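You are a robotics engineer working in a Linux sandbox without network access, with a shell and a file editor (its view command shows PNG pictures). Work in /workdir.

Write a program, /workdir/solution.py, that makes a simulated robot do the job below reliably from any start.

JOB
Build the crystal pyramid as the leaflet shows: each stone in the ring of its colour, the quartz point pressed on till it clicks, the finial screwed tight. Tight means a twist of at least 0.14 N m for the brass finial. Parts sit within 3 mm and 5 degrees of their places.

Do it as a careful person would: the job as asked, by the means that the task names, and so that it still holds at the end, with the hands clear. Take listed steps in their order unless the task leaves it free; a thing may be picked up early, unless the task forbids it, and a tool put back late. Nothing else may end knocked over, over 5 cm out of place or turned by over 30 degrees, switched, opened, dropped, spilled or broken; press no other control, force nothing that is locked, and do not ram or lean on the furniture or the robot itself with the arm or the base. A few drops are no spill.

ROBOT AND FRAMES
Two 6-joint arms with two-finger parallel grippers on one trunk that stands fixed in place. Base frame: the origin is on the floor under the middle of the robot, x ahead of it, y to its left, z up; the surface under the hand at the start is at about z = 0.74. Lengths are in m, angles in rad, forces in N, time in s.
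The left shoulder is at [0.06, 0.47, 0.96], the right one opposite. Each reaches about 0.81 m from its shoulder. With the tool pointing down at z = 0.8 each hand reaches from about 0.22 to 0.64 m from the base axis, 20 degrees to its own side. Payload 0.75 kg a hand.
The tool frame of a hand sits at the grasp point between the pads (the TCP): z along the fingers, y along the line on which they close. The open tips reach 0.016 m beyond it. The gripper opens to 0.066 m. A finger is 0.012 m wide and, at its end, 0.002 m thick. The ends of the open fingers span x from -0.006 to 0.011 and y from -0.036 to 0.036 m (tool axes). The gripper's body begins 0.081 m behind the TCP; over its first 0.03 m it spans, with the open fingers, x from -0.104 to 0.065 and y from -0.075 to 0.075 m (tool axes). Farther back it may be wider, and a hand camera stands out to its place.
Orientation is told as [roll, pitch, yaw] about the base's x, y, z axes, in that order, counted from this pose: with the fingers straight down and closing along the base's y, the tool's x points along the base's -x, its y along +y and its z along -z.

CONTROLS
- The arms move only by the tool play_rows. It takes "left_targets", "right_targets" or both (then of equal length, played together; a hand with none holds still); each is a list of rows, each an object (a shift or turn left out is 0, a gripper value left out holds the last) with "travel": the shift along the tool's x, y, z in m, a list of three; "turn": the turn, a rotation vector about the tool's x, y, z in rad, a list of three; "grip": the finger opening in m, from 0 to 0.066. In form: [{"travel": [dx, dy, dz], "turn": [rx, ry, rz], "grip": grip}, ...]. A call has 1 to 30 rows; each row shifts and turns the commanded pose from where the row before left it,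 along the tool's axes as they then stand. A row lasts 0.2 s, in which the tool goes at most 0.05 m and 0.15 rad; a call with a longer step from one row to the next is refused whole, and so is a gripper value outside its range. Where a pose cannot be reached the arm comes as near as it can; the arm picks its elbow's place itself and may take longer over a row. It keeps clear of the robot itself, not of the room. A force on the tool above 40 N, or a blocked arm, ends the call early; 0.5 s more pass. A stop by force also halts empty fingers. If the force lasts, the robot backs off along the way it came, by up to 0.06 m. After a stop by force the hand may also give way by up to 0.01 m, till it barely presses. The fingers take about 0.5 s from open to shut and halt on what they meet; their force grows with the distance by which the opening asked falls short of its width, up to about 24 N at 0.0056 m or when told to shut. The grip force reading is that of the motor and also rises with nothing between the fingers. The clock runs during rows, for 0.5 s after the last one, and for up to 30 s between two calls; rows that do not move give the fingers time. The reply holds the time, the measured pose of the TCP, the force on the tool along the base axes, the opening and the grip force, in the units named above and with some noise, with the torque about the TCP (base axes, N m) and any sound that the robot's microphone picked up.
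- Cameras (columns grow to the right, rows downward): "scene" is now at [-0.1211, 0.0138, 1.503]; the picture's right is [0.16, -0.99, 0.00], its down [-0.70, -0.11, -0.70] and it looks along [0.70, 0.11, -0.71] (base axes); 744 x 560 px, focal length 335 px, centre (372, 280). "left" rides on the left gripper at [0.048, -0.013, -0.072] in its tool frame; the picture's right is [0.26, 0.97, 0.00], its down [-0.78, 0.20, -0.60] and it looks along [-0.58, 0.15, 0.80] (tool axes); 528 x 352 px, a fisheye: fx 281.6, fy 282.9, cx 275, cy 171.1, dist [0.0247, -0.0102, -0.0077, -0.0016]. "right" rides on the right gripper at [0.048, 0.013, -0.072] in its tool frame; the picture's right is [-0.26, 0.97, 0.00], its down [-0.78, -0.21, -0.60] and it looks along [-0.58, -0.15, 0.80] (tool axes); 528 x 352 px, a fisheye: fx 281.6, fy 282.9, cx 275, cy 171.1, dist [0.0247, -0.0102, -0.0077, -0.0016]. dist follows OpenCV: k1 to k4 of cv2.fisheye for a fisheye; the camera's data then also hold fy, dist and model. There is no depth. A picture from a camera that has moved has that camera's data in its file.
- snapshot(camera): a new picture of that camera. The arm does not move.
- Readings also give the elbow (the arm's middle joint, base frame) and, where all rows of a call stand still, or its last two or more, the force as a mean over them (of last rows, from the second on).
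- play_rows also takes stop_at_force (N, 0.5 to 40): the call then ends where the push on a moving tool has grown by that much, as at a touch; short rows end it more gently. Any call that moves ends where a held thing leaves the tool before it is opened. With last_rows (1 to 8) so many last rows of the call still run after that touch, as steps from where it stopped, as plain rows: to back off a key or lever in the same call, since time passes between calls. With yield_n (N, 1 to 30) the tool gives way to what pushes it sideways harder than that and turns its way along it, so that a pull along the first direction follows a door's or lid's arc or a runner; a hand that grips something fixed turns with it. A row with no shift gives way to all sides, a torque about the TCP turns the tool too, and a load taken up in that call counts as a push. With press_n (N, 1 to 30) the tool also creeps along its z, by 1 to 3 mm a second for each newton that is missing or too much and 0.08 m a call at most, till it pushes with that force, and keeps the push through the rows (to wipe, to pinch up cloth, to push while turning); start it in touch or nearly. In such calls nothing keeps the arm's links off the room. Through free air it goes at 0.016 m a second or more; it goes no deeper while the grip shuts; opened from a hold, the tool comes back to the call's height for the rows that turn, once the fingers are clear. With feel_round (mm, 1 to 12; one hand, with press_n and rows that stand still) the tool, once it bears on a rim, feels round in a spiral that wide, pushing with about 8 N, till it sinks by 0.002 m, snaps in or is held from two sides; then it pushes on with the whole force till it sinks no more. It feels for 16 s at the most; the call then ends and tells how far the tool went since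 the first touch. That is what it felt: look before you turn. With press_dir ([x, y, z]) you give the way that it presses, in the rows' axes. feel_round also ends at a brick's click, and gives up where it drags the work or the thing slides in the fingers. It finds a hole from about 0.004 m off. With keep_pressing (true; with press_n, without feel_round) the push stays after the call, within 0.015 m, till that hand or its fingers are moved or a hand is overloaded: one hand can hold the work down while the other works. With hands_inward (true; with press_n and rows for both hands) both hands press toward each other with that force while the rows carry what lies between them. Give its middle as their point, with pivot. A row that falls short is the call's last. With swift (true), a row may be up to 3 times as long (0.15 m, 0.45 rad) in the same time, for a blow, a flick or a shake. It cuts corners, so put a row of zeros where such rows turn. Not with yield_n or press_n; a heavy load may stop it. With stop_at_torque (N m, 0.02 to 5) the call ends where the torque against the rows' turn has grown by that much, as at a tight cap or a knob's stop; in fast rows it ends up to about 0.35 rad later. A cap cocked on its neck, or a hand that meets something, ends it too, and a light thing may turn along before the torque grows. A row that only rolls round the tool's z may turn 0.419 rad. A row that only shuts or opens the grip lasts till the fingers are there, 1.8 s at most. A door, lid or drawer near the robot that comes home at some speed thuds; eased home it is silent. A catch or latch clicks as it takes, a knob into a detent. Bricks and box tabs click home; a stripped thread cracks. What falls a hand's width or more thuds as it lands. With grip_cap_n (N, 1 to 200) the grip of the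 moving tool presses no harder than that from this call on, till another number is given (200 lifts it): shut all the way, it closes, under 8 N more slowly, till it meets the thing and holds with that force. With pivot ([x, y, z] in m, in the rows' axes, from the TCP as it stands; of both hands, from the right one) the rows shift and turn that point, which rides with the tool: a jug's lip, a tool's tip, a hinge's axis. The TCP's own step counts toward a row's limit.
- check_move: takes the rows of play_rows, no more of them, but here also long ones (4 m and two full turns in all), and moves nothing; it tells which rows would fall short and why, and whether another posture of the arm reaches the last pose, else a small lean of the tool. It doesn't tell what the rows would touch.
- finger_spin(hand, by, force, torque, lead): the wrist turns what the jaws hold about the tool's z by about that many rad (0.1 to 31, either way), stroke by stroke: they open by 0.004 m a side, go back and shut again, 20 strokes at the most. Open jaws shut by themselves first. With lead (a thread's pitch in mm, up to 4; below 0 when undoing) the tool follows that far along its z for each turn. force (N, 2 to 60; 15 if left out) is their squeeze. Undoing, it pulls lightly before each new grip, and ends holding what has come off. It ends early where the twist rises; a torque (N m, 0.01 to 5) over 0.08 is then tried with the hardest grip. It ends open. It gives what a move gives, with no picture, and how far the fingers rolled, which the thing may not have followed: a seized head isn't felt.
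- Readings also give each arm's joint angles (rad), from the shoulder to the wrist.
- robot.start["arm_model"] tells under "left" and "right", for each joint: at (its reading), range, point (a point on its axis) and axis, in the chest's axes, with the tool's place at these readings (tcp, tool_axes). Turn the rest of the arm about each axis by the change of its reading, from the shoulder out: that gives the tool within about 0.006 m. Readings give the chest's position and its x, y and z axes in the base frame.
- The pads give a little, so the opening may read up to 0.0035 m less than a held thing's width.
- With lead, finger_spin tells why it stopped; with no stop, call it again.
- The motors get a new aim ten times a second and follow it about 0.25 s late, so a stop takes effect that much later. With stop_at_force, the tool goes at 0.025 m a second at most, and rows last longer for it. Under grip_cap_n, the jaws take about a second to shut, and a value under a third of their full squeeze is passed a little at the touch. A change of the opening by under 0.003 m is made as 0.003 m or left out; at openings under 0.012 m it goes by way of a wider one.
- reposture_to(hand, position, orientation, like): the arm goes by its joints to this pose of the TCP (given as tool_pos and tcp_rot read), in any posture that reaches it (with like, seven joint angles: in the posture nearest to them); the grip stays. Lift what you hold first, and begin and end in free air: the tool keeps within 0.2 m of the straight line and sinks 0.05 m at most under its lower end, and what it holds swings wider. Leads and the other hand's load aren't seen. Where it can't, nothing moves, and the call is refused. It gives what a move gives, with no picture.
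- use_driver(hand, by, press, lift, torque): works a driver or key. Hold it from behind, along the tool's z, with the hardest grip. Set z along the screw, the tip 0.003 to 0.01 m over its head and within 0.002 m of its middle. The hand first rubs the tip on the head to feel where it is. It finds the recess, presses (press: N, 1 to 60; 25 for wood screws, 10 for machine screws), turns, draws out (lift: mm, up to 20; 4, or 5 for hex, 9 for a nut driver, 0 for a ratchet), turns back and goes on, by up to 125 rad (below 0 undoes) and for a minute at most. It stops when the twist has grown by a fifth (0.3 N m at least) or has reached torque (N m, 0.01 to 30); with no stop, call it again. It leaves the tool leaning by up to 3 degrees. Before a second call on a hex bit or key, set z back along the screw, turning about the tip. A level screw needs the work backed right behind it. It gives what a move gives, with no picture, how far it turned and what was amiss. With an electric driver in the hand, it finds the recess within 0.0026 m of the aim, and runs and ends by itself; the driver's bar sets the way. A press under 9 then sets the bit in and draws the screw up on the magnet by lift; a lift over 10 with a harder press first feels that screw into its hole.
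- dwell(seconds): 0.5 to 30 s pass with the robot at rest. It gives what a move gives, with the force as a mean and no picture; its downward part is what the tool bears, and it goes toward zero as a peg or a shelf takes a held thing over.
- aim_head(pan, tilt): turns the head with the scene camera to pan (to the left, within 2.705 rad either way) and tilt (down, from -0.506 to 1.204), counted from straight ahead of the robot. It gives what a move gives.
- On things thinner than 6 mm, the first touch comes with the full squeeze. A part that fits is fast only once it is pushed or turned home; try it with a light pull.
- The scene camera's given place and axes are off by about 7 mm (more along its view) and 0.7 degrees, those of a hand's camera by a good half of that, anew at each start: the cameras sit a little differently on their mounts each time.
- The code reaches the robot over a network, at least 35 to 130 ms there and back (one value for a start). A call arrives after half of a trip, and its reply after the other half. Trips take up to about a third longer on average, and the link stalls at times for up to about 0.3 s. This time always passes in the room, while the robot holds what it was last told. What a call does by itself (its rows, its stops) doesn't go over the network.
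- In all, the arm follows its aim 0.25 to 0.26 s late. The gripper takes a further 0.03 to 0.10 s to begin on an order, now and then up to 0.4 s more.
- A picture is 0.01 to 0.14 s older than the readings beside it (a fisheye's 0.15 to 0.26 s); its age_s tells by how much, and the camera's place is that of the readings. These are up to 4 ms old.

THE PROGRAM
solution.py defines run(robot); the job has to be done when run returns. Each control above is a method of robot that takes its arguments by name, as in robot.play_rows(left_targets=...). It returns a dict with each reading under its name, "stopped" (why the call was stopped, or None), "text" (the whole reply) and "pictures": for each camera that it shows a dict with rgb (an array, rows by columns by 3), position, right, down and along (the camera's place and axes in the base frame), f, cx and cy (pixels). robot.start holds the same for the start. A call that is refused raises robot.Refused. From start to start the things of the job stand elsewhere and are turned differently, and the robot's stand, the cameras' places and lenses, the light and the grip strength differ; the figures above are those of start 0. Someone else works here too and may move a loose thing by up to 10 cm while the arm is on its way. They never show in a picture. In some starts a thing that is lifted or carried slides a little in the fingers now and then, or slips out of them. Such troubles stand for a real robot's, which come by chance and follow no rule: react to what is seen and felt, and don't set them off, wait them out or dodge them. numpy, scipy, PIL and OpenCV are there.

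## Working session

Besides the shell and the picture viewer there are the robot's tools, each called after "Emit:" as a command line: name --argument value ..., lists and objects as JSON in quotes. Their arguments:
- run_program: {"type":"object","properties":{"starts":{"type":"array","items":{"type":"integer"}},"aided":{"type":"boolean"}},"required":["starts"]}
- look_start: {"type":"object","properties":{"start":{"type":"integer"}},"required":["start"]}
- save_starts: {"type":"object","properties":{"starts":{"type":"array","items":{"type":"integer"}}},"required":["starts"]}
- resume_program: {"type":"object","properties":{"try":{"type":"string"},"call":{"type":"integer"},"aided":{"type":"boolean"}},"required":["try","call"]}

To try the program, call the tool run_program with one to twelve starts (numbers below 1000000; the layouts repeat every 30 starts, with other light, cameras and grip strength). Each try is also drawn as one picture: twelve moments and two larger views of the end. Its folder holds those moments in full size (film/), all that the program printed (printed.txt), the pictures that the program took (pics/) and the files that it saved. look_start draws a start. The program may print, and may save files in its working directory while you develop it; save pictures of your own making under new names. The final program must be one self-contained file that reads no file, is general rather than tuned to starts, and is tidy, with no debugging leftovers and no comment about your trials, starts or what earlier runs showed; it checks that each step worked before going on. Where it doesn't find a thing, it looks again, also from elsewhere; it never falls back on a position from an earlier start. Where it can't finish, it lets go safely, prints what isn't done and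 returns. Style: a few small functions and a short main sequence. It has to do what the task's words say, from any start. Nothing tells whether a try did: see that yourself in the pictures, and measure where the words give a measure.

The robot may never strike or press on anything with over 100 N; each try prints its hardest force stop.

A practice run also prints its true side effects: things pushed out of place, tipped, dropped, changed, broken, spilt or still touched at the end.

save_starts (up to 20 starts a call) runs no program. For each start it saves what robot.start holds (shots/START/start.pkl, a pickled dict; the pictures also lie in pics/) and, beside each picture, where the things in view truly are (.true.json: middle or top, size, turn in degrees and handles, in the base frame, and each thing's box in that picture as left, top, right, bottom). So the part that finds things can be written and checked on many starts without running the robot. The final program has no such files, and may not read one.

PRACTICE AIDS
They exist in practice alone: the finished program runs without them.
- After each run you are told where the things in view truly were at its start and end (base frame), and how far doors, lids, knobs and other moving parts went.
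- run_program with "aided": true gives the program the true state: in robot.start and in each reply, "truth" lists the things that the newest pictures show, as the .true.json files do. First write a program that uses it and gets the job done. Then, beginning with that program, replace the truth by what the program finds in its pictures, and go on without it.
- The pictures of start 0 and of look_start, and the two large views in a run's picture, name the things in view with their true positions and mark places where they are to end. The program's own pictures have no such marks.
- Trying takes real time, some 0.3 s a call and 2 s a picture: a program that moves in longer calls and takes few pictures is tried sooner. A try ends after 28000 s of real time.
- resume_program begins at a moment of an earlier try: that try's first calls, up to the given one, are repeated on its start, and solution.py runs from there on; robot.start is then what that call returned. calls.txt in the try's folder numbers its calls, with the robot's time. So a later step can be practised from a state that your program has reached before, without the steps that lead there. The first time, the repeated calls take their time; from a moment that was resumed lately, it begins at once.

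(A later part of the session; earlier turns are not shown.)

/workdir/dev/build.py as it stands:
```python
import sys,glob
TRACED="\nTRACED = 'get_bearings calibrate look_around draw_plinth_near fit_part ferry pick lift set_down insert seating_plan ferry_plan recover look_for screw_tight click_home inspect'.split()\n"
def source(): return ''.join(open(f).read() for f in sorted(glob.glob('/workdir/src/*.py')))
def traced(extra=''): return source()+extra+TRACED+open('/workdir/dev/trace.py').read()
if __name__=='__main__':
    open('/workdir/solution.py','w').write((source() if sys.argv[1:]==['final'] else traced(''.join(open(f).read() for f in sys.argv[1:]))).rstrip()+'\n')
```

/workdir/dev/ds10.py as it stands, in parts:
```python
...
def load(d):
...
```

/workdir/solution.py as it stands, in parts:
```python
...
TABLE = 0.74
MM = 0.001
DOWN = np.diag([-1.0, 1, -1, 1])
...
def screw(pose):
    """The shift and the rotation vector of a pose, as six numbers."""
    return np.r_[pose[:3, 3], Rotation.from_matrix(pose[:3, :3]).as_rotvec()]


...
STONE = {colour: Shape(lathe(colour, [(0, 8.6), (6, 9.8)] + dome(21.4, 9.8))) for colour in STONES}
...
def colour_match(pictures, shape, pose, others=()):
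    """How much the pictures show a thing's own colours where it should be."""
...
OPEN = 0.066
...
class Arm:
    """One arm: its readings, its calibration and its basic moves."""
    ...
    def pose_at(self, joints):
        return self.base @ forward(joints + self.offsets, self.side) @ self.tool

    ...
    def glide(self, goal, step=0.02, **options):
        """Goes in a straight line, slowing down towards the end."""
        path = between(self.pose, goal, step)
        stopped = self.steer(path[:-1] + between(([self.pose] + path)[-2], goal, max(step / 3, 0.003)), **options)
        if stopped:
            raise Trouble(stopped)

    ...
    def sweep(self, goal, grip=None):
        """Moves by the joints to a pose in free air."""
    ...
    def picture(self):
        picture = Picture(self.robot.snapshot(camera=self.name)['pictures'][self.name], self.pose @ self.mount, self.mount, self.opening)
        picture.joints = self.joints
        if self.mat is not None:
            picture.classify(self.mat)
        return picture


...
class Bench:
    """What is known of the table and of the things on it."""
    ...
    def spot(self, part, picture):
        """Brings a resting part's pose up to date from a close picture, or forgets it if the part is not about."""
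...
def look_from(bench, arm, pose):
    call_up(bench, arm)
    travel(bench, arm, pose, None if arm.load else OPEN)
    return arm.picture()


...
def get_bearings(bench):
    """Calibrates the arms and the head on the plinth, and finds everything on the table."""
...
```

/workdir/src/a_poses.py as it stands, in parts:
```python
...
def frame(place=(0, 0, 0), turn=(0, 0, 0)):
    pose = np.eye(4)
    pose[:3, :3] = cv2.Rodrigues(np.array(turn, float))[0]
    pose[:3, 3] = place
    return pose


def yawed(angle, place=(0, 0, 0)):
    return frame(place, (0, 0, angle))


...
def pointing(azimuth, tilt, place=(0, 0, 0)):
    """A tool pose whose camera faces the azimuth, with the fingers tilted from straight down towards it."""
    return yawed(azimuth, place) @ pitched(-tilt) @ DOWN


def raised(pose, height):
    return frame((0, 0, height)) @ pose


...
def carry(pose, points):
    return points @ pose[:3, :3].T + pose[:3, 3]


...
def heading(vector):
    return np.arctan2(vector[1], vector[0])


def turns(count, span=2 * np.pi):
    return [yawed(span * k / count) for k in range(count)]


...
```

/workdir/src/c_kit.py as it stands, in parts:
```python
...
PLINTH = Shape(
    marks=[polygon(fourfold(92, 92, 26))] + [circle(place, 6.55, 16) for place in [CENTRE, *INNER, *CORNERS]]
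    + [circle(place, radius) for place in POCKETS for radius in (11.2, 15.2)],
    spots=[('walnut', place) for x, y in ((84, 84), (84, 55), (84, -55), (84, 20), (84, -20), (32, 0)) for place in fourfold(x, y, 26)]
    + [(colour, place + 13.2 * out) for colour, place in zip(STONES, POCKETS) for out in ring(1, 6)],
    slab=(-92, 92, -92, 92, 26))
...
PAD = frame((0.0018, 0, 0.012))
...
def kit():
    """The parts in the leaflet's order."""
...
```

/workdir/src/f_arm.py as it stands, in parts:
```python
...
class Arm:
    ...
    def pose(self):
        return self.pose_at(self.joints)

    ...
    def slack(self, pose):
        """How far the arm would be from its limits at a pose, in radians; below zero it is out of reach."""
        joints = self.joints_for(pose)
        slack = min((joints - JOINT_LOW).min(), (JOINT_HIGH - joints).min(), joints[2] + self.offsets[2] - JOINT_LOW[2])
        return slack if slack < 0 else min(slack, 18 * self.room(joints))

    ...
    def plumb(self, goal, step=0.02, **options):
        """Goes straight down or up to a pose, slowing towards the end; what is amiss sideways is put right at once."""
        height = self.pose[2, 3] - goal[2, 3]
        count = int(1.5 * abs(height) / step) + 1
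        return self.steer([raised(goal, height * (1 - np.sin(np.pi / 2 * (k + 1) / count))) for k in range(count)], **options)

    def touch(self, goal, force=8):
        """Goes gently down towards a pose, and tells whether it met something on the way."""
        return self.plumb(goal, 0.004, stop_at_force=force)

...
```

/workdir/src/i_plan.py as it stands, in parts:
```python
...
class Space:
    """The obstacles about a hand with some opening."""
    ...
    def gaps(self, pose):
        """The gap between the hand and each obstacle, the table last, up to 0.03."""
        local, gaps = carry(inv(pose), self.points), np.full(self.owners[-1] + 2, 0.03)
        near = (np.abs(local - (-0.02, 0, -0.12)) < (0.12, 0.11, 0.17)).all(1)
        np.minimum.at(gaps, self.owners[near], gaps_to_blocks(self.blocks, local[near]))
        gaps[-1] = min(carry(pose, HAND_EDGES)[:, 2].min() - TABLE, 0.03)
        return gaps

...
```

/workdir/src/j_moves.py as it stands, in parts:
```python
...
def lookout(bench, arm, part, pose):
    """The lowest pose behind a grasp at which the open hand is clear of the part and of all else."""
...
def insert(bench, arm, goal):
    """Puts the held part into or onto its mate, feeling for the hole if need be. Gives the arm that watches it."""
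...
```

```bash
            pl=ferry_plan(b,p,[carry(q,PLINTH.skin) for q in route]); out.append('F:%s %.1f'%(p.name[:3],pl.cost))
            if pl.arm: p.pose=pl.goal
        b.put(b.plinth,route[-1])
    else: out.append('NOSLIDE')
    out.append('r=%.2f %s'%(norm((b.plinth.pose[:3,3]-shoulder(1))[:2]),b.plinth.pose[:2,3]))
    for p in b.parts:
        for k in range(4):
            pl=seating_plan(b,p)
            if pl.arm: break
            f=ferry_plan(b,p); out.append('F%s%.1f'%(f.arm.name[0] if f.arm else '-',f.cost))
            if not f.arm: out.append(str(p.pose[:2,3])); break
            p.pose=f.goal
        out.append('%s %s%.1f/%s'%(p.name[:2],'R' if pl.arm and pl.arm.side<0 else '',pl.cost,tilt(pl) if pl.arm else '')); p.fitted=True; b.put(b.plinth,b.plinth.pose)
    return ' '.join(out)
if __name__=='__main__':
    LAY=pickle.load(open(sys.argv[1],'rb'))
    for s,L in list(LAY.items())[int(sys.argv[2])::2]: t0=time.time(); print(s,dry(mk(L)),round(time.time()-t0),flush=True)
E
export OMP_NUM_THREADS=1 OPENBLAS_NUM_THREADS=1; (python3 dev/dry.py dev/lay10.pkl 0 > /tmp/d0 2>&1 & python3 dev/dry.py dev/lay10.pkl 1 > /tmp/d1 2>&1; wait); cat /tmp/d0 /tmp/d1 | cut -c1-420
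```

```text
30 F:dis 2.6 F:qua 2.4 r=0.49 [0.34 0.07] sp 3.2/10 di 3.8/-10 co 3.5/10 qu 2.4/0 ta 2.6/0 ta 2.5/0 ta 2.7/0 ta 2.3/0 bl 7.2/20 pi 5.7/-30 Fl4.9 Fl2.0 Fl2.0 Fl2.0 pu inf/ Fl3.4 Fl2.0 Fl2.0 Fl2.0 gr inf/ sh 2.0/0 sh 2.1/0 sh 2.2/0 sh 6.3/-10 ti R3.8/0 py R2.1/20 Fr4.5 Fr4.3 Fr4.2 Fr4.3 fi inf/ 45
Traceback (most recent call last):
  File "/workdir/dev/dry.py", line 33, in <module>
    for s,L in list(LAY.items())[int(sys.argv[2])::2]: t0=time.time(); print(s,dry(mk(L)),round(time.time()-t0),flush=True)
                                                                               ~~~^^^^^^^
  File "/workdir/dev/dry.py", line 17, in dry
    pl=ferry_plan(b,p,[carry(q,PLINTH.skin) for q in route]); out.append('F:%s %.1f'%(p.name[:3],pl.cost))
  File "/workdir/src/i_plan.py", line 104, in ferry_plan
    return resting_plan(bench, part, {arm: list(grasps(bench, arm, part)) for arm in bench.arms}, reserved)
  File "/workdir/src/i_plan.py", line 95, in resting_plan
    for cost, spot in free_spots(bench, arm, part, stances, reserved) if own else []:
                      ~~~~~~~~~~^^^^^^^^^^^^^^^^^^^^^^^^^^^^^^^^^^^^^
  File "/workdir/src/i_plan.py", line 81, in free_spots
    room = floor.room(places, carry(stance, part.shape.skin[::len(part.shape.skin) // 60]))
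                                            ~~~~~~~~~~~~~~~^^^^^^^^^^^^^^^^^^^^^^^^^^^^^^
ValueError: slice step cannot be zero
32 F:qua 2.0 F:pin 2.2 r=0.48 [0.42 0.16] sp 6.4/30 F-inf [0.71 0.26] di inf/ co 4.3/20 qu 2.5/10 ta 4.5/10 ta 4.0/10 ta 3.5/10 ta 3.2/0 Fl2.6 Fl2.0 Fl1.9 Fl1.9 bl inf/ pi 5.1/30 pu 5.3/30 Fl6.5 gr 6.7/20 sh 2.7/0 sh 2.4/0 sh 2.3/0 sh 3.5/0 Fr6.2 Fr6.7 Fr6.3 Fr6.7 ti inf/ Fr4.4 py 1.9/-10 Fr6.1 fi 2.5/0 25
36 F:dis 3.0 F:blu 2.1 r=0.44 [0.34 0.13] sp 3.8/0 di 3.7/-10 co R5.9/30 qu 3.1/-10 ta 2.7/0 ta 2.8/0 ta 2.7/0 ta 2.3/0 bl 6.0/20 pi 7.0/30 Fl5.5 Fl1.9 Fl1.9 Fl1.9 pu inf/ gr 6.0/20 sh 2.0/0 sh 2.2/0 sh 2.2/0 sh 2.7/0 ti R4.2/0 py R3.0/-30 Fr3.8 fi 2.2/0 28
39 r=0.41 [0.39 0.21] sp 5.3/20 Fr10.4 di 3.7/10 co 5.0/-30 Fr3.2 qu 2.5/0 ta 3.9/0 ta 3.1/0 ta 3.1/0 ta 2.0/10 bl 6.7/-30 Fr3.9 pi 6.2/20 pu 6.6/30 gr 5.5/30 sh 3.0/10 sh 2.2/0 sh 2.3/0 sh 1.8/10 Fr4.5 ti 4.2/0 py 3.0/-20 Fr3.4 fi 1.8/0 16
51 F:dis 2.3 r=0.46 [0.34 0.11] sp 3.6/10 di 3.7/10 co R7.5/45 qu 4.4/30 ta 2.7/0 ta 2.8/0 ta 3.1/0 ta 1.9/10 bl 6.0/30 Fl3.2 Fl2.0 Fl1.9 Fl1.9 pi inf/ pu 7.5/20 gr 6.0/20 sh 2.2/0 sh 2.2/0 sh 2.9/0 sh 1.8/0 ti R4.3/0 py R2.8/-30 Fr3.7 fi 2.5/0 24
Traceback (most recent call last):
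  File "/workdir/dev/dry.py", line 33, in <module>
    for s,L in list(LAY.items())[int(sys.argv[2])::2]: t0=time.time(); print(s,dry(mk(L)),round(time.time()-t0),flush=True)
                                                                               ~~~^^^^^^^
  File "/workdir/dev/dry.py", line 26, in dry
    f=ferry_plan(b,p); out.append('F%s%.1f'%(f.arm.name[0] if f.arm else '-',f.cost))
  File "/workdir/src/i_plan.py", line 104, in ferry_plan
    return resting_plan(bench, part, {arm: list(grasps(bench, arm, part)) for arm in bench.arms}, reserved)
  File "/workdir/src/i_plan.py", line 95, in resting_plan
    for cost, spot in free_spots(bench, arm, part, stances, reserved) if own else []:
                      ~~~~~~~~~~^^^^^^^^^^^^^^^^^^^^^^^^^^^^^^^^^^^^^
  File "/workdir/src/i_plan.py", line 81, in free_spots
    room = floor.room(places, carry(stance, part.shape.skin[::len(part.shape.skin) // 60]))
                                            ~~~~~~~~~~~~~~~^^^^^^^^^^^^^^^^^^^^^^^^^^^^^^
ValueError: slice step cannot be zero
```

```bash
cd /workdir && sed -i 's|part.shape.skin\[::len(part.shape.skin) // 60\]|part.shape.skin[::len(part.shape.skin) // 60 + 1]|' src/i_plan.py && cat > /tmp/q.py <<'E'
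import sys; sys.path.insert(0,'/workdir/dev')
from S import *
P=kit(); base=frame((0.4,0.1,TABLE))
for p in P: p.pose=base@p.seat
st=P[8]
for pinch in (18,20.5):
  sp=Space([carry(base,PLINTH.skin)]+[p.skin for p in P[:12] if p is not st],st.width+0.008)
  print('pinch',pinch,'rows tilt, cols azimuth (0 = camera facing outward, 180 = facing centre)')
  az=np.arange(0,181,15); print('    ',' '.join('%5d'%a for a in az))
  for t in (-45,-40,-35,-30,-25,-20,-10,0,10,15,20,25,30,35,40,45):
    row=[]
    for a in az:
        T=st.pose@pointing(np.radians(a),np.radians(t),(0,0,pinch*MM))@inv(PAD); row.append(min(sp.gaps(T).min(),sp.gaps(raised(T,0.025)).min())*1e3)
    print('%4d'%t,' '.join('%5.1f'%x if x>0 else '    .' for x in row))
E
python3 /tmp/q.py
```

```text
pinch 18 rows tilt, cols azimuth (0 = camera facing outward, 180 = facing centre)
         0    15    30    45    60    75    90   105   120   135   150   165   180
 -45   2.5   3.3   2.8     .     .     .     .     .     .     .     .     .     .
 -40   2.8   2.9   1.8     .     .     .     .     .     .     .     .     .     .
 -35   3.2   2.5     .     .     .     .     .     .     .     .     .     .     .
 -30   3.4   2.3     .     .     .     .     .     .     .     .     .     .     .
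 -25   3.6     .     .     .     .     .     .     .     .     .     .     .     .
 -20   2.9     .     .     .     .     .     .     .     .     .     .     .     .
 -10     .     .     .     .     .     .     .     .     .     .     .     .     .
   0     .     .     .     .     .     .     .     .     .     .     .     .     .
  10     .     .     .     .     .     .     .     .     .     .     .     .     .
  15     .     .     .     .     .     .     .     .     .     .     .     .   2.0
  20     .     .     .     .     .     .     .     .     .     .     .     .   3.7
  25     .     .     .     .     .     .     .     .     .     .     .   1.5   3.6
  30     .     .     .     .     .     .     .     .     .     .     .   2.3   3.4
  35     .     .     .     .     .     .     .     .     .     .     .   2.4   3.2
  40     .     .     .     .     .     .     .     .     .     .   1.8   2.8   2.8
  45     .     .     .     .     .     .     .     .     .     .   2.3   3.1   2.5
pinch 20.5 rows tilt, cols azimuth (0 = camera facing outward, 180 = facing centre)
         0    15    30    45    60    75    90   105   120   135   150   165   180
 -45   4.6   5.5   3.6     .     .     .     .     .     .     .     .     .     .
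 -40   4.8   5.1   1.8     .     .     .     .     .     .     .     .     .     .
 -35   5.2   4.6     .     .     .     .     .     .     .     .     .     .     .
 -30   5.6   2.5     .     .     .     .     .     .     .     .     .     .     .
 -25   5.8     .     .     .     .     .     .     .     .     .     .     .     .
 -20   3.0     .     .     .     .     .     .     .     .     .     .     .     .
 -10     .     .     .     .     .     .     .   1.6     .     .     .     .     .
   0     .     .     .     .     .     .     .     .     .     .     .     .     .
  10     .     .     .     .     .     .     .     .     .     .     .     .     .
  15     .     .     .     .     .     .     .     .     .     .     .     .   2.3
  20     .     .     .     .     .     .     .     .     .     .     .     .   5.3
  25     .     .     .     .     .     .     .     .     .     .     .   1.0   5.8
  30     .     .     .     .     .     .     .     .     .     .     .   2.5   5.6
  35     .     .     .     .     .     .     .     .     .     .     .   4.4   5.2
  40     .     .     .     .     .     .     .     .     .     .   1.6   5.0   4.8
  45     .     .     .     .     .   0.7     .     .     .     .   1.8   5.4   4.5
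```

```bash
cd /workdir && cat > /tmp/q.py <<'E'
import sys; sys.path.insert(0,'/workdir/dev')
from S import *; from dry import mk
LAY=pickle.load(open('dev/lay10.pkl','rb'))
for s,L in LAY.items(): print(s,L[2][0][:2,3],round(np.degrees(heading(L[2][0][:,0]))),'rack',L[2][1][:2,3],round(np.degrees(heading(L[2][1][:,0]))),'mat',L[0][[0,2]].ravel())
b=mk(LAY[36]); b.arms[0].left_bound=0.7
G=[turn@pointing(a,t,(0.06,0,0.037))@inv(PAD) for turn in turns(4) for a,t in ((np.pi,0.35),(0,-0.35),(np.pi,0.52))]
ys=np.arange(0.28,-0.01,-0.02)
for arms in (b.arms[:1],b.arms):
 for yaw in (0,20,-20):
  print('arms',len(arms),'yaw',yaw,' '.join('%4d'%(y*1000) for y in ys))
  for x in np.arange(0.46,0.3,-0.02):
    row=[]
    for y in ys:
        T=yawed(np.radians(yaw),(x,y,TABLE)); S=np.array([[a.slack(T@g) for g in G] for a in arms]).max(0).reshape(4,3).max(1); row.append(S.min())
    print('       %4d '%(x*1000),' '.join('%4d'%(100*v) if v>0.15 else '   .' for v in row))
E
python3 /tmp/q.py
```

```text
30 [0.39 0.04] 0 rack [0.48 0.2 ] 0 mat [ 0.17 -0.37  0.57  0.43]
32 [0.49 0.1 ] -2 rack [0.63 0.26] 0 mat [ 0.32 -0.32  0.72  0.48]
35 [0.43 0.04] -102 rack [0.53 0.21] 0 mat [ 0.22 -0.37  0.62  0.43]
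36 [ 0.46 -0.01] 5 rack [0.54 0.2 ] 0 mat [ 0.23 -0.37  0.63  0.43]
37 [0.4  0.06] -1 rack [0.49 0.21] 0 mat [ 0.18 -0.37  0.58  0.43]
39 [0.38 0.22] -86 rack [0.59 0.2 ] 0 mat [ 0.28 -0.37  0.68  0.42]
44 [0.5  0.17] 88 rack [0.53 0.31] 0 mat [ 0.23 -0.27  0.63  0.53]
51 [ 0.4  -0.06] 103 rack [0.53 0.21] 0 mat [ 0.23 -0.37  0.63  0.43]
54 [0.52 0.1 ] -170 rack [0.54 0.31] 0 mat [ 0.23 -0.27  0.63  0.53]
59 [0.57 0.11] -43 rack [0.63 0.31] 0 mat [ 0.33 -0.27  0.72  0.53]
arms 1 yaw 0  280  260  240  219  199  179  159  139  119   99   79   59   39   19    0
        460    17   19   15    .    .    .    .    .    .    .    .    .    .    .    .
        440    16   19   23   20   15    .    .    .    .    .    .    .    .    .    .
        420    15   18   22   26   24   19    .    .    .    .    .    .    .    .    .
        399    17   20   23   26   29   27   22   17    .    .    .    .    .    .    .
        379    19   22   24   27   30   33   29   23   15    .    .    .    .    .    .
        359    15   18   22   25   29   32   34   28   21    .    .    .    .    .    .
        339     .    .    .    .    .    .    .    .    .    .    .    .    .    .    .
        319     .    .    .    .    .    .    .    .    .    .    .    .    .    .    .
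        299     .    .    .    .    .    .    .    .    .    .    .    .    .    .    .
arms 1 yaw 20  280  260  240  219  199  179  159  139  119   99   79   59   39   19    0
        460    30   26   20    .    .    .    .    .    .    .    .    .    .    .    .
        440    34   32   27   21   15    .    .    .    .    .    .    .    .    .    .
        420    32   30   27   26   22   15    .    .    .    .    .    .    .    .    .
        399    30   27   25   22   22   22    .    .    .    .    .    .    .    .    .
        379    28   25   23   20   18   18   18    .    .    .    .    .    .    .    .
        359    27   24   21   18   16    .    .   15    .    .    .    .    .    .    .
        339     .    .    .    .    .    .    .    .    .    .    .    .    .    .    .
        319     .    .    .    .    .    .    .    .    .    .    .    .    .    .    .
        299     .    .    .    .    .    .    .    .    .    .    .    .    .    .    .
arms 1 yaw -20  280  260  240  219  199  179  159  139  119   99   79   59   39   19    0
        460     .    .    .    .    .    .    .    .    .    .    .    .    .    .    .
        440     .    .    .    .    .    .    .    .    .    .    .    .    .    .    .
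        420     .    .    .    .    .    .    .    .    .    .    .    .    .    .    .
        399     .    .    .    .    .    .    .    .    .    .    .    .    .    .    .
        379     .    .    .    .    .    .   16    .    .    .    .    .    .    .    .
        359     .    .    .    .    .    .   16   20   15    .    .    .    .    .    .
        339     .    .    .    .    .    .    .    .    .    .    .    .    .    .    .
        319     .    .    .    .    .    .    .    .    .    .    .    .    .    .    .
        299     .    .    .    .    .    .    .    .    .    .    .    .    .    .    .
arms 2 yaw 0  280  260  240  219  199  179  159  139  119   99   79   59   39   19    0
        460    17   19   15    .    .    .    .    .    .    .    .    .    .    .    .
        440    16   19   23   20   15    .    .    .    .    .    .    .    .    .    .
        420    15   18   22   26   24   19    .    .    .    .    .    .    .    .    .
        399    17   20   23   26   29   27   22   17    .    .    .    .    .    .    .
        379    19   22   24   27   30   33   29   24   19    .    .    .    .    .    .
        359    15   18   22   25   29   32   34   30   26   20    .    .    .    .    .
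        339     .    .    .    .    .    .    .    .    .    .    .    .    .    .    .
        319     .    .    .    .    .    .    .    .    .    .    .    .    .    .    .
        299     .    .    .    .    .    .    .    .    .    .    .    .    .    .    .
arms 2 yaw 20  280  260  240  219  199  179  159  139  119   99   79   59   39   19    0
        460    30   26   20    .    .    .    .    .    .    .    .    .    .    .    .
        440    34   32   27   21   15    .    .    .    .    .    .    .    .    .    .
        420    32   30   27   26   22   15    .    .    .    .    .    .    .    .    .
        399    30   27   25   22   22   22    .    .    .    .   15    .    .    .    .
        379    28   25   23   20   18   18   18    .    .   20   22   17    .    .    .
        359    27   24   21   18   16    .    .   15   16   17   18   21   18    .    .
        339     .    .    .    .    .    .    .    .    .    .    .    .    .    .    .
        319     .    .    .    .    .    .    .    .    .    .    .    .    .    .    .
        299     .    .    .    .    .    .    .    .    .    .    .    .    .    .    .
arms 2 yaw -20  280  260  240  219  199  179  159  139  119   99   79   59   39   19    0
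        460     .    .    .    .    .    .    .    .    .    .    .    .    .    .    .
        440     .    .    .    .    .    .    .    .    .    .    .    .    .    .    .
        420     .    .    .    .    .    .    .    .    .    .    .    .    .    .    .
        399     .    .    .    .    .    .    .    .    .    .    .    .    .    .    .
        379     .    .    .    .    .    .   16    .    .    .    .    .    .    .    .
        359     .    .    .    .    .    .   16   20   15    .    .    .    .    .    .
        339     .    .    .    .    .    .    .    .    .    .    .    .    .    .    .
        319     .    .    .    .    .    .    .    .    .    .    .    .    .    .    .
        299     .    .    .    .    .    .    .    .    .    .    .    .    .    .    .
```

```bash
cd /workdir && ls runs/008_start1/pics | head -40; ls runs/002_start1/pics | head; python3 - <<'E'
import cv2
im=cv2.imread('/workdir/runs/011_start35/film/11_1350s.png'); print(im.shape)
E
grep -n "snapshot\|def run" -A0 runs/008_start1/solution.py | head; tail -30 runs/008_start1/solution.py
```

```text
000_left.json
000_left.png
000_right.json
000_right.png
000_scene.json
000_scene.png
000_left.json
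000_left.png
000_right.json
000_right.png
000_scene.json
000_scene.png
(400, 640, 3)
89:def run(robot):
            p2 = p - [0, 0, .002 * k]; play(L, [ik(p2, R, 1) + off], still=0); show(L, 'down', p2, R)
        L.go(p + [0.01, 0.01, .04], R); off = np.zeros(6)
        amp = np.array([.008, .02, .018, .01, .012, .01])
        for it in range(4):
            Q = [q + off] + [q + off + amp * a for a in (1.5, -1.3, 1.1, -.95, .8, -.65, .5, -.3)] + [q + off]
            play(L, Q); show(L, 'dither', p, R); off += q - ik(L.p, L.R, 1)
        L.go(p + [0.01, 0.01, .04], R); L.go(p, R, step=0.01); show(L, 'plain', p, R)
        lo, hi = np.array([-5, -6, -10, -5, -3, -5]) * 1e-3, np.array([5, 22, 13, 5, 10, 5]) * 1e-3
        for it in range(6):
            now = ik(L.p, L.R, 1); e = q - now; cmd = ik(L.cp, L.cR, 1); lag = now - cmd
            want = np.where(e > 0, np.minimum(lag, 0.7 * lo), np.maximum(lag, 0.7 * hi))
            cmd = np.where(np.abs(e) > [.0007, .001, .0015, .003, .003, .004], q - want, cmd)
            play(L, [cmd], still=0); show(L, 'play', p, R)
    p = np.array([0.33, 0.2, 0.79]); R = lean(p, 1)
    L.go(p, R, grip=0.0, still=3)
    def tell(tag, o):
        L.take(o); note(tag, np.round((L.p - p) * 1e3, 1), o['stopped'], o['left_ft_force'], o['t'], [(k, v) for k, v in o.items() if k not in KEYS and 'allow' not in k and 'right' not in k])
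    KEYS = set(L.o) - {'left_mean force'}
    for f in (4, 8):
        tell('stop_at_force', robot.play_rows(left_targets=[dict(travel=[0, 0, .004])] * 14, stop_at_force=f))
        tell('still', robot.play_rows(left_targets=[{}] * 2))
        tell('up30', robot.play_rows(left_targets=[dict(travel=[0, 0, -.01])] * 5 + [dict(travel=[0, 0, .005])] * 4))
    tell('repost', robot.reposture_to(hand='left', position=(p + [0, 0, .03]).tolist(), orientation=rpy(R).tolist()))
    tell('down', robot.play_rows(left_targets=[dict(travel=[0, 0, .005])] * 6))
    tell('down', robot.play_rows(left_targets=[dict(travel=[0, 0, .005])] * 5))
    tell('press', robot.play_rows(left_targets=[{}] * 12, press_n=6))
    tell('still', robot.play_rows(left_targets=[{}] * 2))
    tell('up30', robot.play_rows(left_targets=[dict(travel=[0, 0, -.01])] * 5 + [dict(travel=[0, 0, .005])] * 4))
    for k in range(12): tell('down4', robot.play_rows(left_targets=[dict(travel=[0, 0, .004 if k else .016])]))
    tell('up', robot.play_rows(left_targets=[dict(travel=[0, 0, -.02])] * 5))
```

```bash
cd /workdir && cat > dev/trace.py <<'E'


# ---- development tracing (not part of the final program)
import pickle as _pk, time as _tm, traceback as _tb
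np.set_printoptions(suppress=True, linewidth=250, precision=1)
_D = {'n': 0, 't': 0, 'depth': 0, 'pic': 0, 'bench': None}
def note(*a):
    with open('notes.txt', 'a') as f: print('%4d %5.0f' % (_D['n'], _D['t']), ' ' * _D['depth'], *[round(float(x), 2) if isinstance(x, (float, np.floating)) else x for x in a], file=f)
def keep(*a):
    with open('keep.pkl', 'ab') as f: _pk.dump(a, f)
class _Log:
    def __init__(s, robot):
        s._r, s.start, s.Refused = robot, robot.start, robot.Refused
        s._put('start', {}, robot.start)
    def _put(s, name, kw, o):
        d = {k: v for k, v in o.items() if k != 'pictures'}; _D['t'] = d.get('t', _D['t'])
        with open('log.pkl', 'ab') as f: _pk.dump((_D['n'], name, kw, d), f)
    def __getattr__(s, name):
        def call(**kw):
            try: o = getattr(s._r, name)(**kw)
            except s.Refused as e: note('REFUSED', name, e); raise
            _D['n'] += 1; s._put(name, kw, o)
            odd = {k: v for k, v in o.items() if not k.startswith(('left_', 'right_', 'chest', 'head pan')) and k not in ('t', 'text', 'pictures', 'truth') and v and 'joints allow' not in k and 'changed by as much' not in str(v) and 'it sank' not in str(v)}
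            opts = {k: v for k, v in kw.items() if k in ('press_n', 'feel_round', 'stop_at_force', 'by')}
            if odd and name != 'snapshot': note('>', name, opts, odd)
            return o
        return call
def _short(x):
    if isinstance(x, (Part, Arm)): return x.name
    if isinstance(x, Plan): return 'plan(%.1f %s %s)' % (x.cost, x.arm and x.arm.name, None if x.grasp is None else round(np.degrees(np.arctan2(-x.grasp[2, 0], -x.grasp[2, 2]))))
    if isinstance(x, np.ndarray) and x.shape == (4, 4): return str(np.round(x[:3, 3] * 1e3).astype(int))
    if isinstance(x, (bool, str)): return str(x)
    return ''
def _wrap(name):
    f = globals()[name]
    def g(*a, **k):
        quiet = name.endswith('plan')
        if not quiet: note(name, *[s for s in map(_short, a) if s], _short(a[2].pose) if name == 'pick' else '')
        _D['depth'] += 1
        try: r = f(*a, **k)
        except Trouble as e:
            if not hasattr(e, 'told'): note('TROUBLE', e); e.told = 1
            raise
        finally: _D['depth'] -= 1
        if quiet: note(name, _short(r))
        return r
    globals()[name] = g
for _n in TRACED:
    if _n in globals(): _wrap(_n)
_NAMES = {id(v): k for k, v in list(globals().items()) if isinstance(v, Shape)}; _NAMES.update({id(v): k for k, v in STONE.items()})
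_fit, _picture, _plumb, _press, _grip, _binit, _search, _in_seat, _solve = fit, Arm.picture, Arm.plumb, Arm.press, Arm.grip, Bench.__init__, Bench.search, Bench.in_seat, solve_offsets
def fit(pictures, shape, pose, spread, others=(), *a, **k):
    r = _fit(pictures, shape, pose, spread, others, *a, **k); p = pictures[0]
    if len(pictures) <= 3 and hasattr(p, 'number') and id(shape) in _NAMES:
        for p in pictures: keep('fit', getattr(p, 'number', 0), _NAMES[id(shape)], pose, r[0], r[1], p.pose, [(_NAMES.get(id(o.shape)), o.pose) for o in others], spread)
        if getattr(p, 'number', 0) >= _D['pic'] - 1: note('fit', '#%d' % p.number, _NAMES[id(shape)], 'q%.2f' % r[1], 'c%.2f' % colour_match(pictures, shape, r[0], others), screw(inv(pose) @ r[0]) * 1e3)
    return r
def _pic(s):
    p = _picture(s); _D['pic'] += 1; p.number = _D['pic']; keep('pic', p.number, _D['n'], s.side, p.pose, s.mount, s.opening, s.mat, s.joints); return p
def _z(s): return (s.load.pose[2, 3] - TABLE) * 1e3 if s.load else ((s.pose @ PAD)[2, 3] - TABLE) * 1e3
def _pl(s, goal, step=0.02, **k):
    r = _plumb(s, goal, step, **k); miss = (s.pose @ PAD - goal @ PAD)[:3, 3] * 1e3
    keep('plumb', _D['n'], s.side, goal, s.pose, step, k, r)
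    if k: note('touch', 'MET' if r else '', miss, 'z', _z(s), np.array(s.reply[s.name + '_ft_force']))
    return r
def _pr(s, *a, **k):
    before = s.pose; r = _press(s, *a, **k); note('pressed', a, (s.pose - before)[:3, 3] * 1e3, 'z', _z(s), np.array(s.reply[s.name + '_ft_force'])); return r
def _gr(s, o, *a, **k):
    r = _grip(s, o, *a, **k)
    if o == 0: note('grip', s.opening * 1e3)
    return r
def _bi(s, robot): _binit(s, robot); _D['bench'] = s
def _se(s, thing, *a, **k):
    r = _search(s, thing, *a, **k); note('search', thing.name, k.get('level', ''), *['%.2f@%s%s' % (e, _short(p), '' if p[2, 2] > 0.7 else 'L') for e, p in r]); return r
def _ins(s, part, *a):
    r = _in_seat(s, part, *a); note('in_seat', part.name, r); return r
def solve_offsets(arms, sightings, plinths):
    r = _solve(arms, sightings, plinths); E = np.array([screw(inv(a.pose_at(j) @ a.lens @ seen) @ r[k]) for a, j, k, seen, _ in sightings]) * 1e3
    note('solved', len(sightings), 'rms', np.sqrt((E ** 2).mean(0)), 'lens', [round(norm((a.lens - a.mount)[:3, 3]) * 1e3, 1) for a in arms]); return r
Arm.picture, Arm.plumb, Arm.press, Arm.grip, Bench.__init__, Bench.search, Bench.in_seat = _pic, _pl, _pr, _gr, _bi, _se, _ins
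def _state():
    b = _D['bench']
    return dict(bench={k: v for k, v in b.__dict__.items() if k not in ('robot', 'arms', 'plinth', 'rack', 'parts', 'sightings')},
                arms=[{k: v for k, v in a.__dict__.items() if k not in ('robot', 'reply', 'load')} for a in b.arms],
                parts=[{k: v for k, v in p.__dict__.items() if k in ('pose', 'last_rest', 'shunned', 'fitted', 'fast')} for p in [b.plinth, b.rack] + b.parts],
                sightings=[(s[0].side, *s[1:]) for s in b.sightings])
def _checkpoint(name):
    f = globals()[name]
    def g(*a, **k): keep('state', _D['n'], name, _short(a[-1]), _state()); return f(*a, **k)
    globals()[name] = g
for _n in ('fit_part', 'take_stock', 'inspect'): _checkpoint(_n)
_run = run
def run(robot):
    try: _run(_Log(robot))
    except Exception: note(_tb.format_exc()); print(_tb.format_exc()[-300:])
    keep('state', _D['n'], 'end', '', _state()); note('END cpu', _tm.process_time())
E
sed -i "s/TRACED = '[^']*'/TRACED = 'get_bearings calibrate look_around draw_plinth_near fit_part ferry pick set_down insert seating_plan ferry_plan take_stock look_for put_aside post_watcher screw_tight click_home inspect'/" dev/build.py
sed -i "s/ draw_plinth_near fit_part/ fit_part/" dev/build.py
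cat > dev/x_probe.py <<'E'


def run(robot):
    bench = Bench(robot)
    get_bearings(bench)
    keep('state', _D['n'], 'bearings', '', _state())
    left, right = bench.arms
    rs = np.random.RandomState(int(abs(robot.start['left_tool_pos'][0]) * 1e4))
    if bench.rack.pose[0, 3] > 0.56:
        left.sweep(pointing(0, 0, (0.4, 0.13, 0.96)), 0.03)
        right.sweep(pointing(np.pi / 2, 0.95, (0.4, -0.06, 1.03)), OPEN)
        for az, tilt in ((0, 0), (np.pi / 4, 0), (np.pi / 2, 0), (-np.pi / 2, 0), (3 * np.pi / 4, 0), (-np.pi / 2, 0.9)):
            pose = pointing(az, tilt, (0.4, 0.13 if tilt == 0 else 0.08, 0.96 if tilt == 0 else 1.0))
            if left.slack(pose) > 0:
                left.sweep(pose)
                p = right.picture()
                keep('hand', p.number, left.pose)
        return
    tall = bench.parts[4:8]
    points = [(x, y) for x in (34, 42, 50, 58, 66) for y in (-30, -20, -10, 0, 10, 20, 30)]
    points = [points[k] for k in rs.permutation(len(points))[:12]]
    for post, mine in ((tall[0], [p for p in points if p[1] > 0]), (tall[3], [p for p in points if p[1] <= 0])):
        view = lookout(bench, left, post, post.pose @ pointing(0, 0, (0, 0, 0.036)))
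        bench.spot(post, [look_from(bench, left, view)])
        tip = carry(post.pose, np.array([0, 0, 0.113]))
        for k, (x, y) in enumerate(mine):
            at = lambda z: frame(tip) @ DOWN @ frame(-np.array([x, y, z]) * MM)
            if k == 0:
                left.glide(at(30), 0.004)
            left.plumb(at(-50))
            left.plumb(at(-58), 0.004)
            met = left.touch(at(-96), 5)
            note('PROBE', carry(inv(left.pose), tip) * 1e3, met, np.array(left.reply['left_ft_force']))
            left.plumb(at(-45), 0.008)
        left.plumb(raised(left.pose, 0.1))
E
python3 dev/build.py dev/x_probe.py && python3 -c "import ast;ast.parse(open('solution.py').read())"
```

```text
(no output)
```

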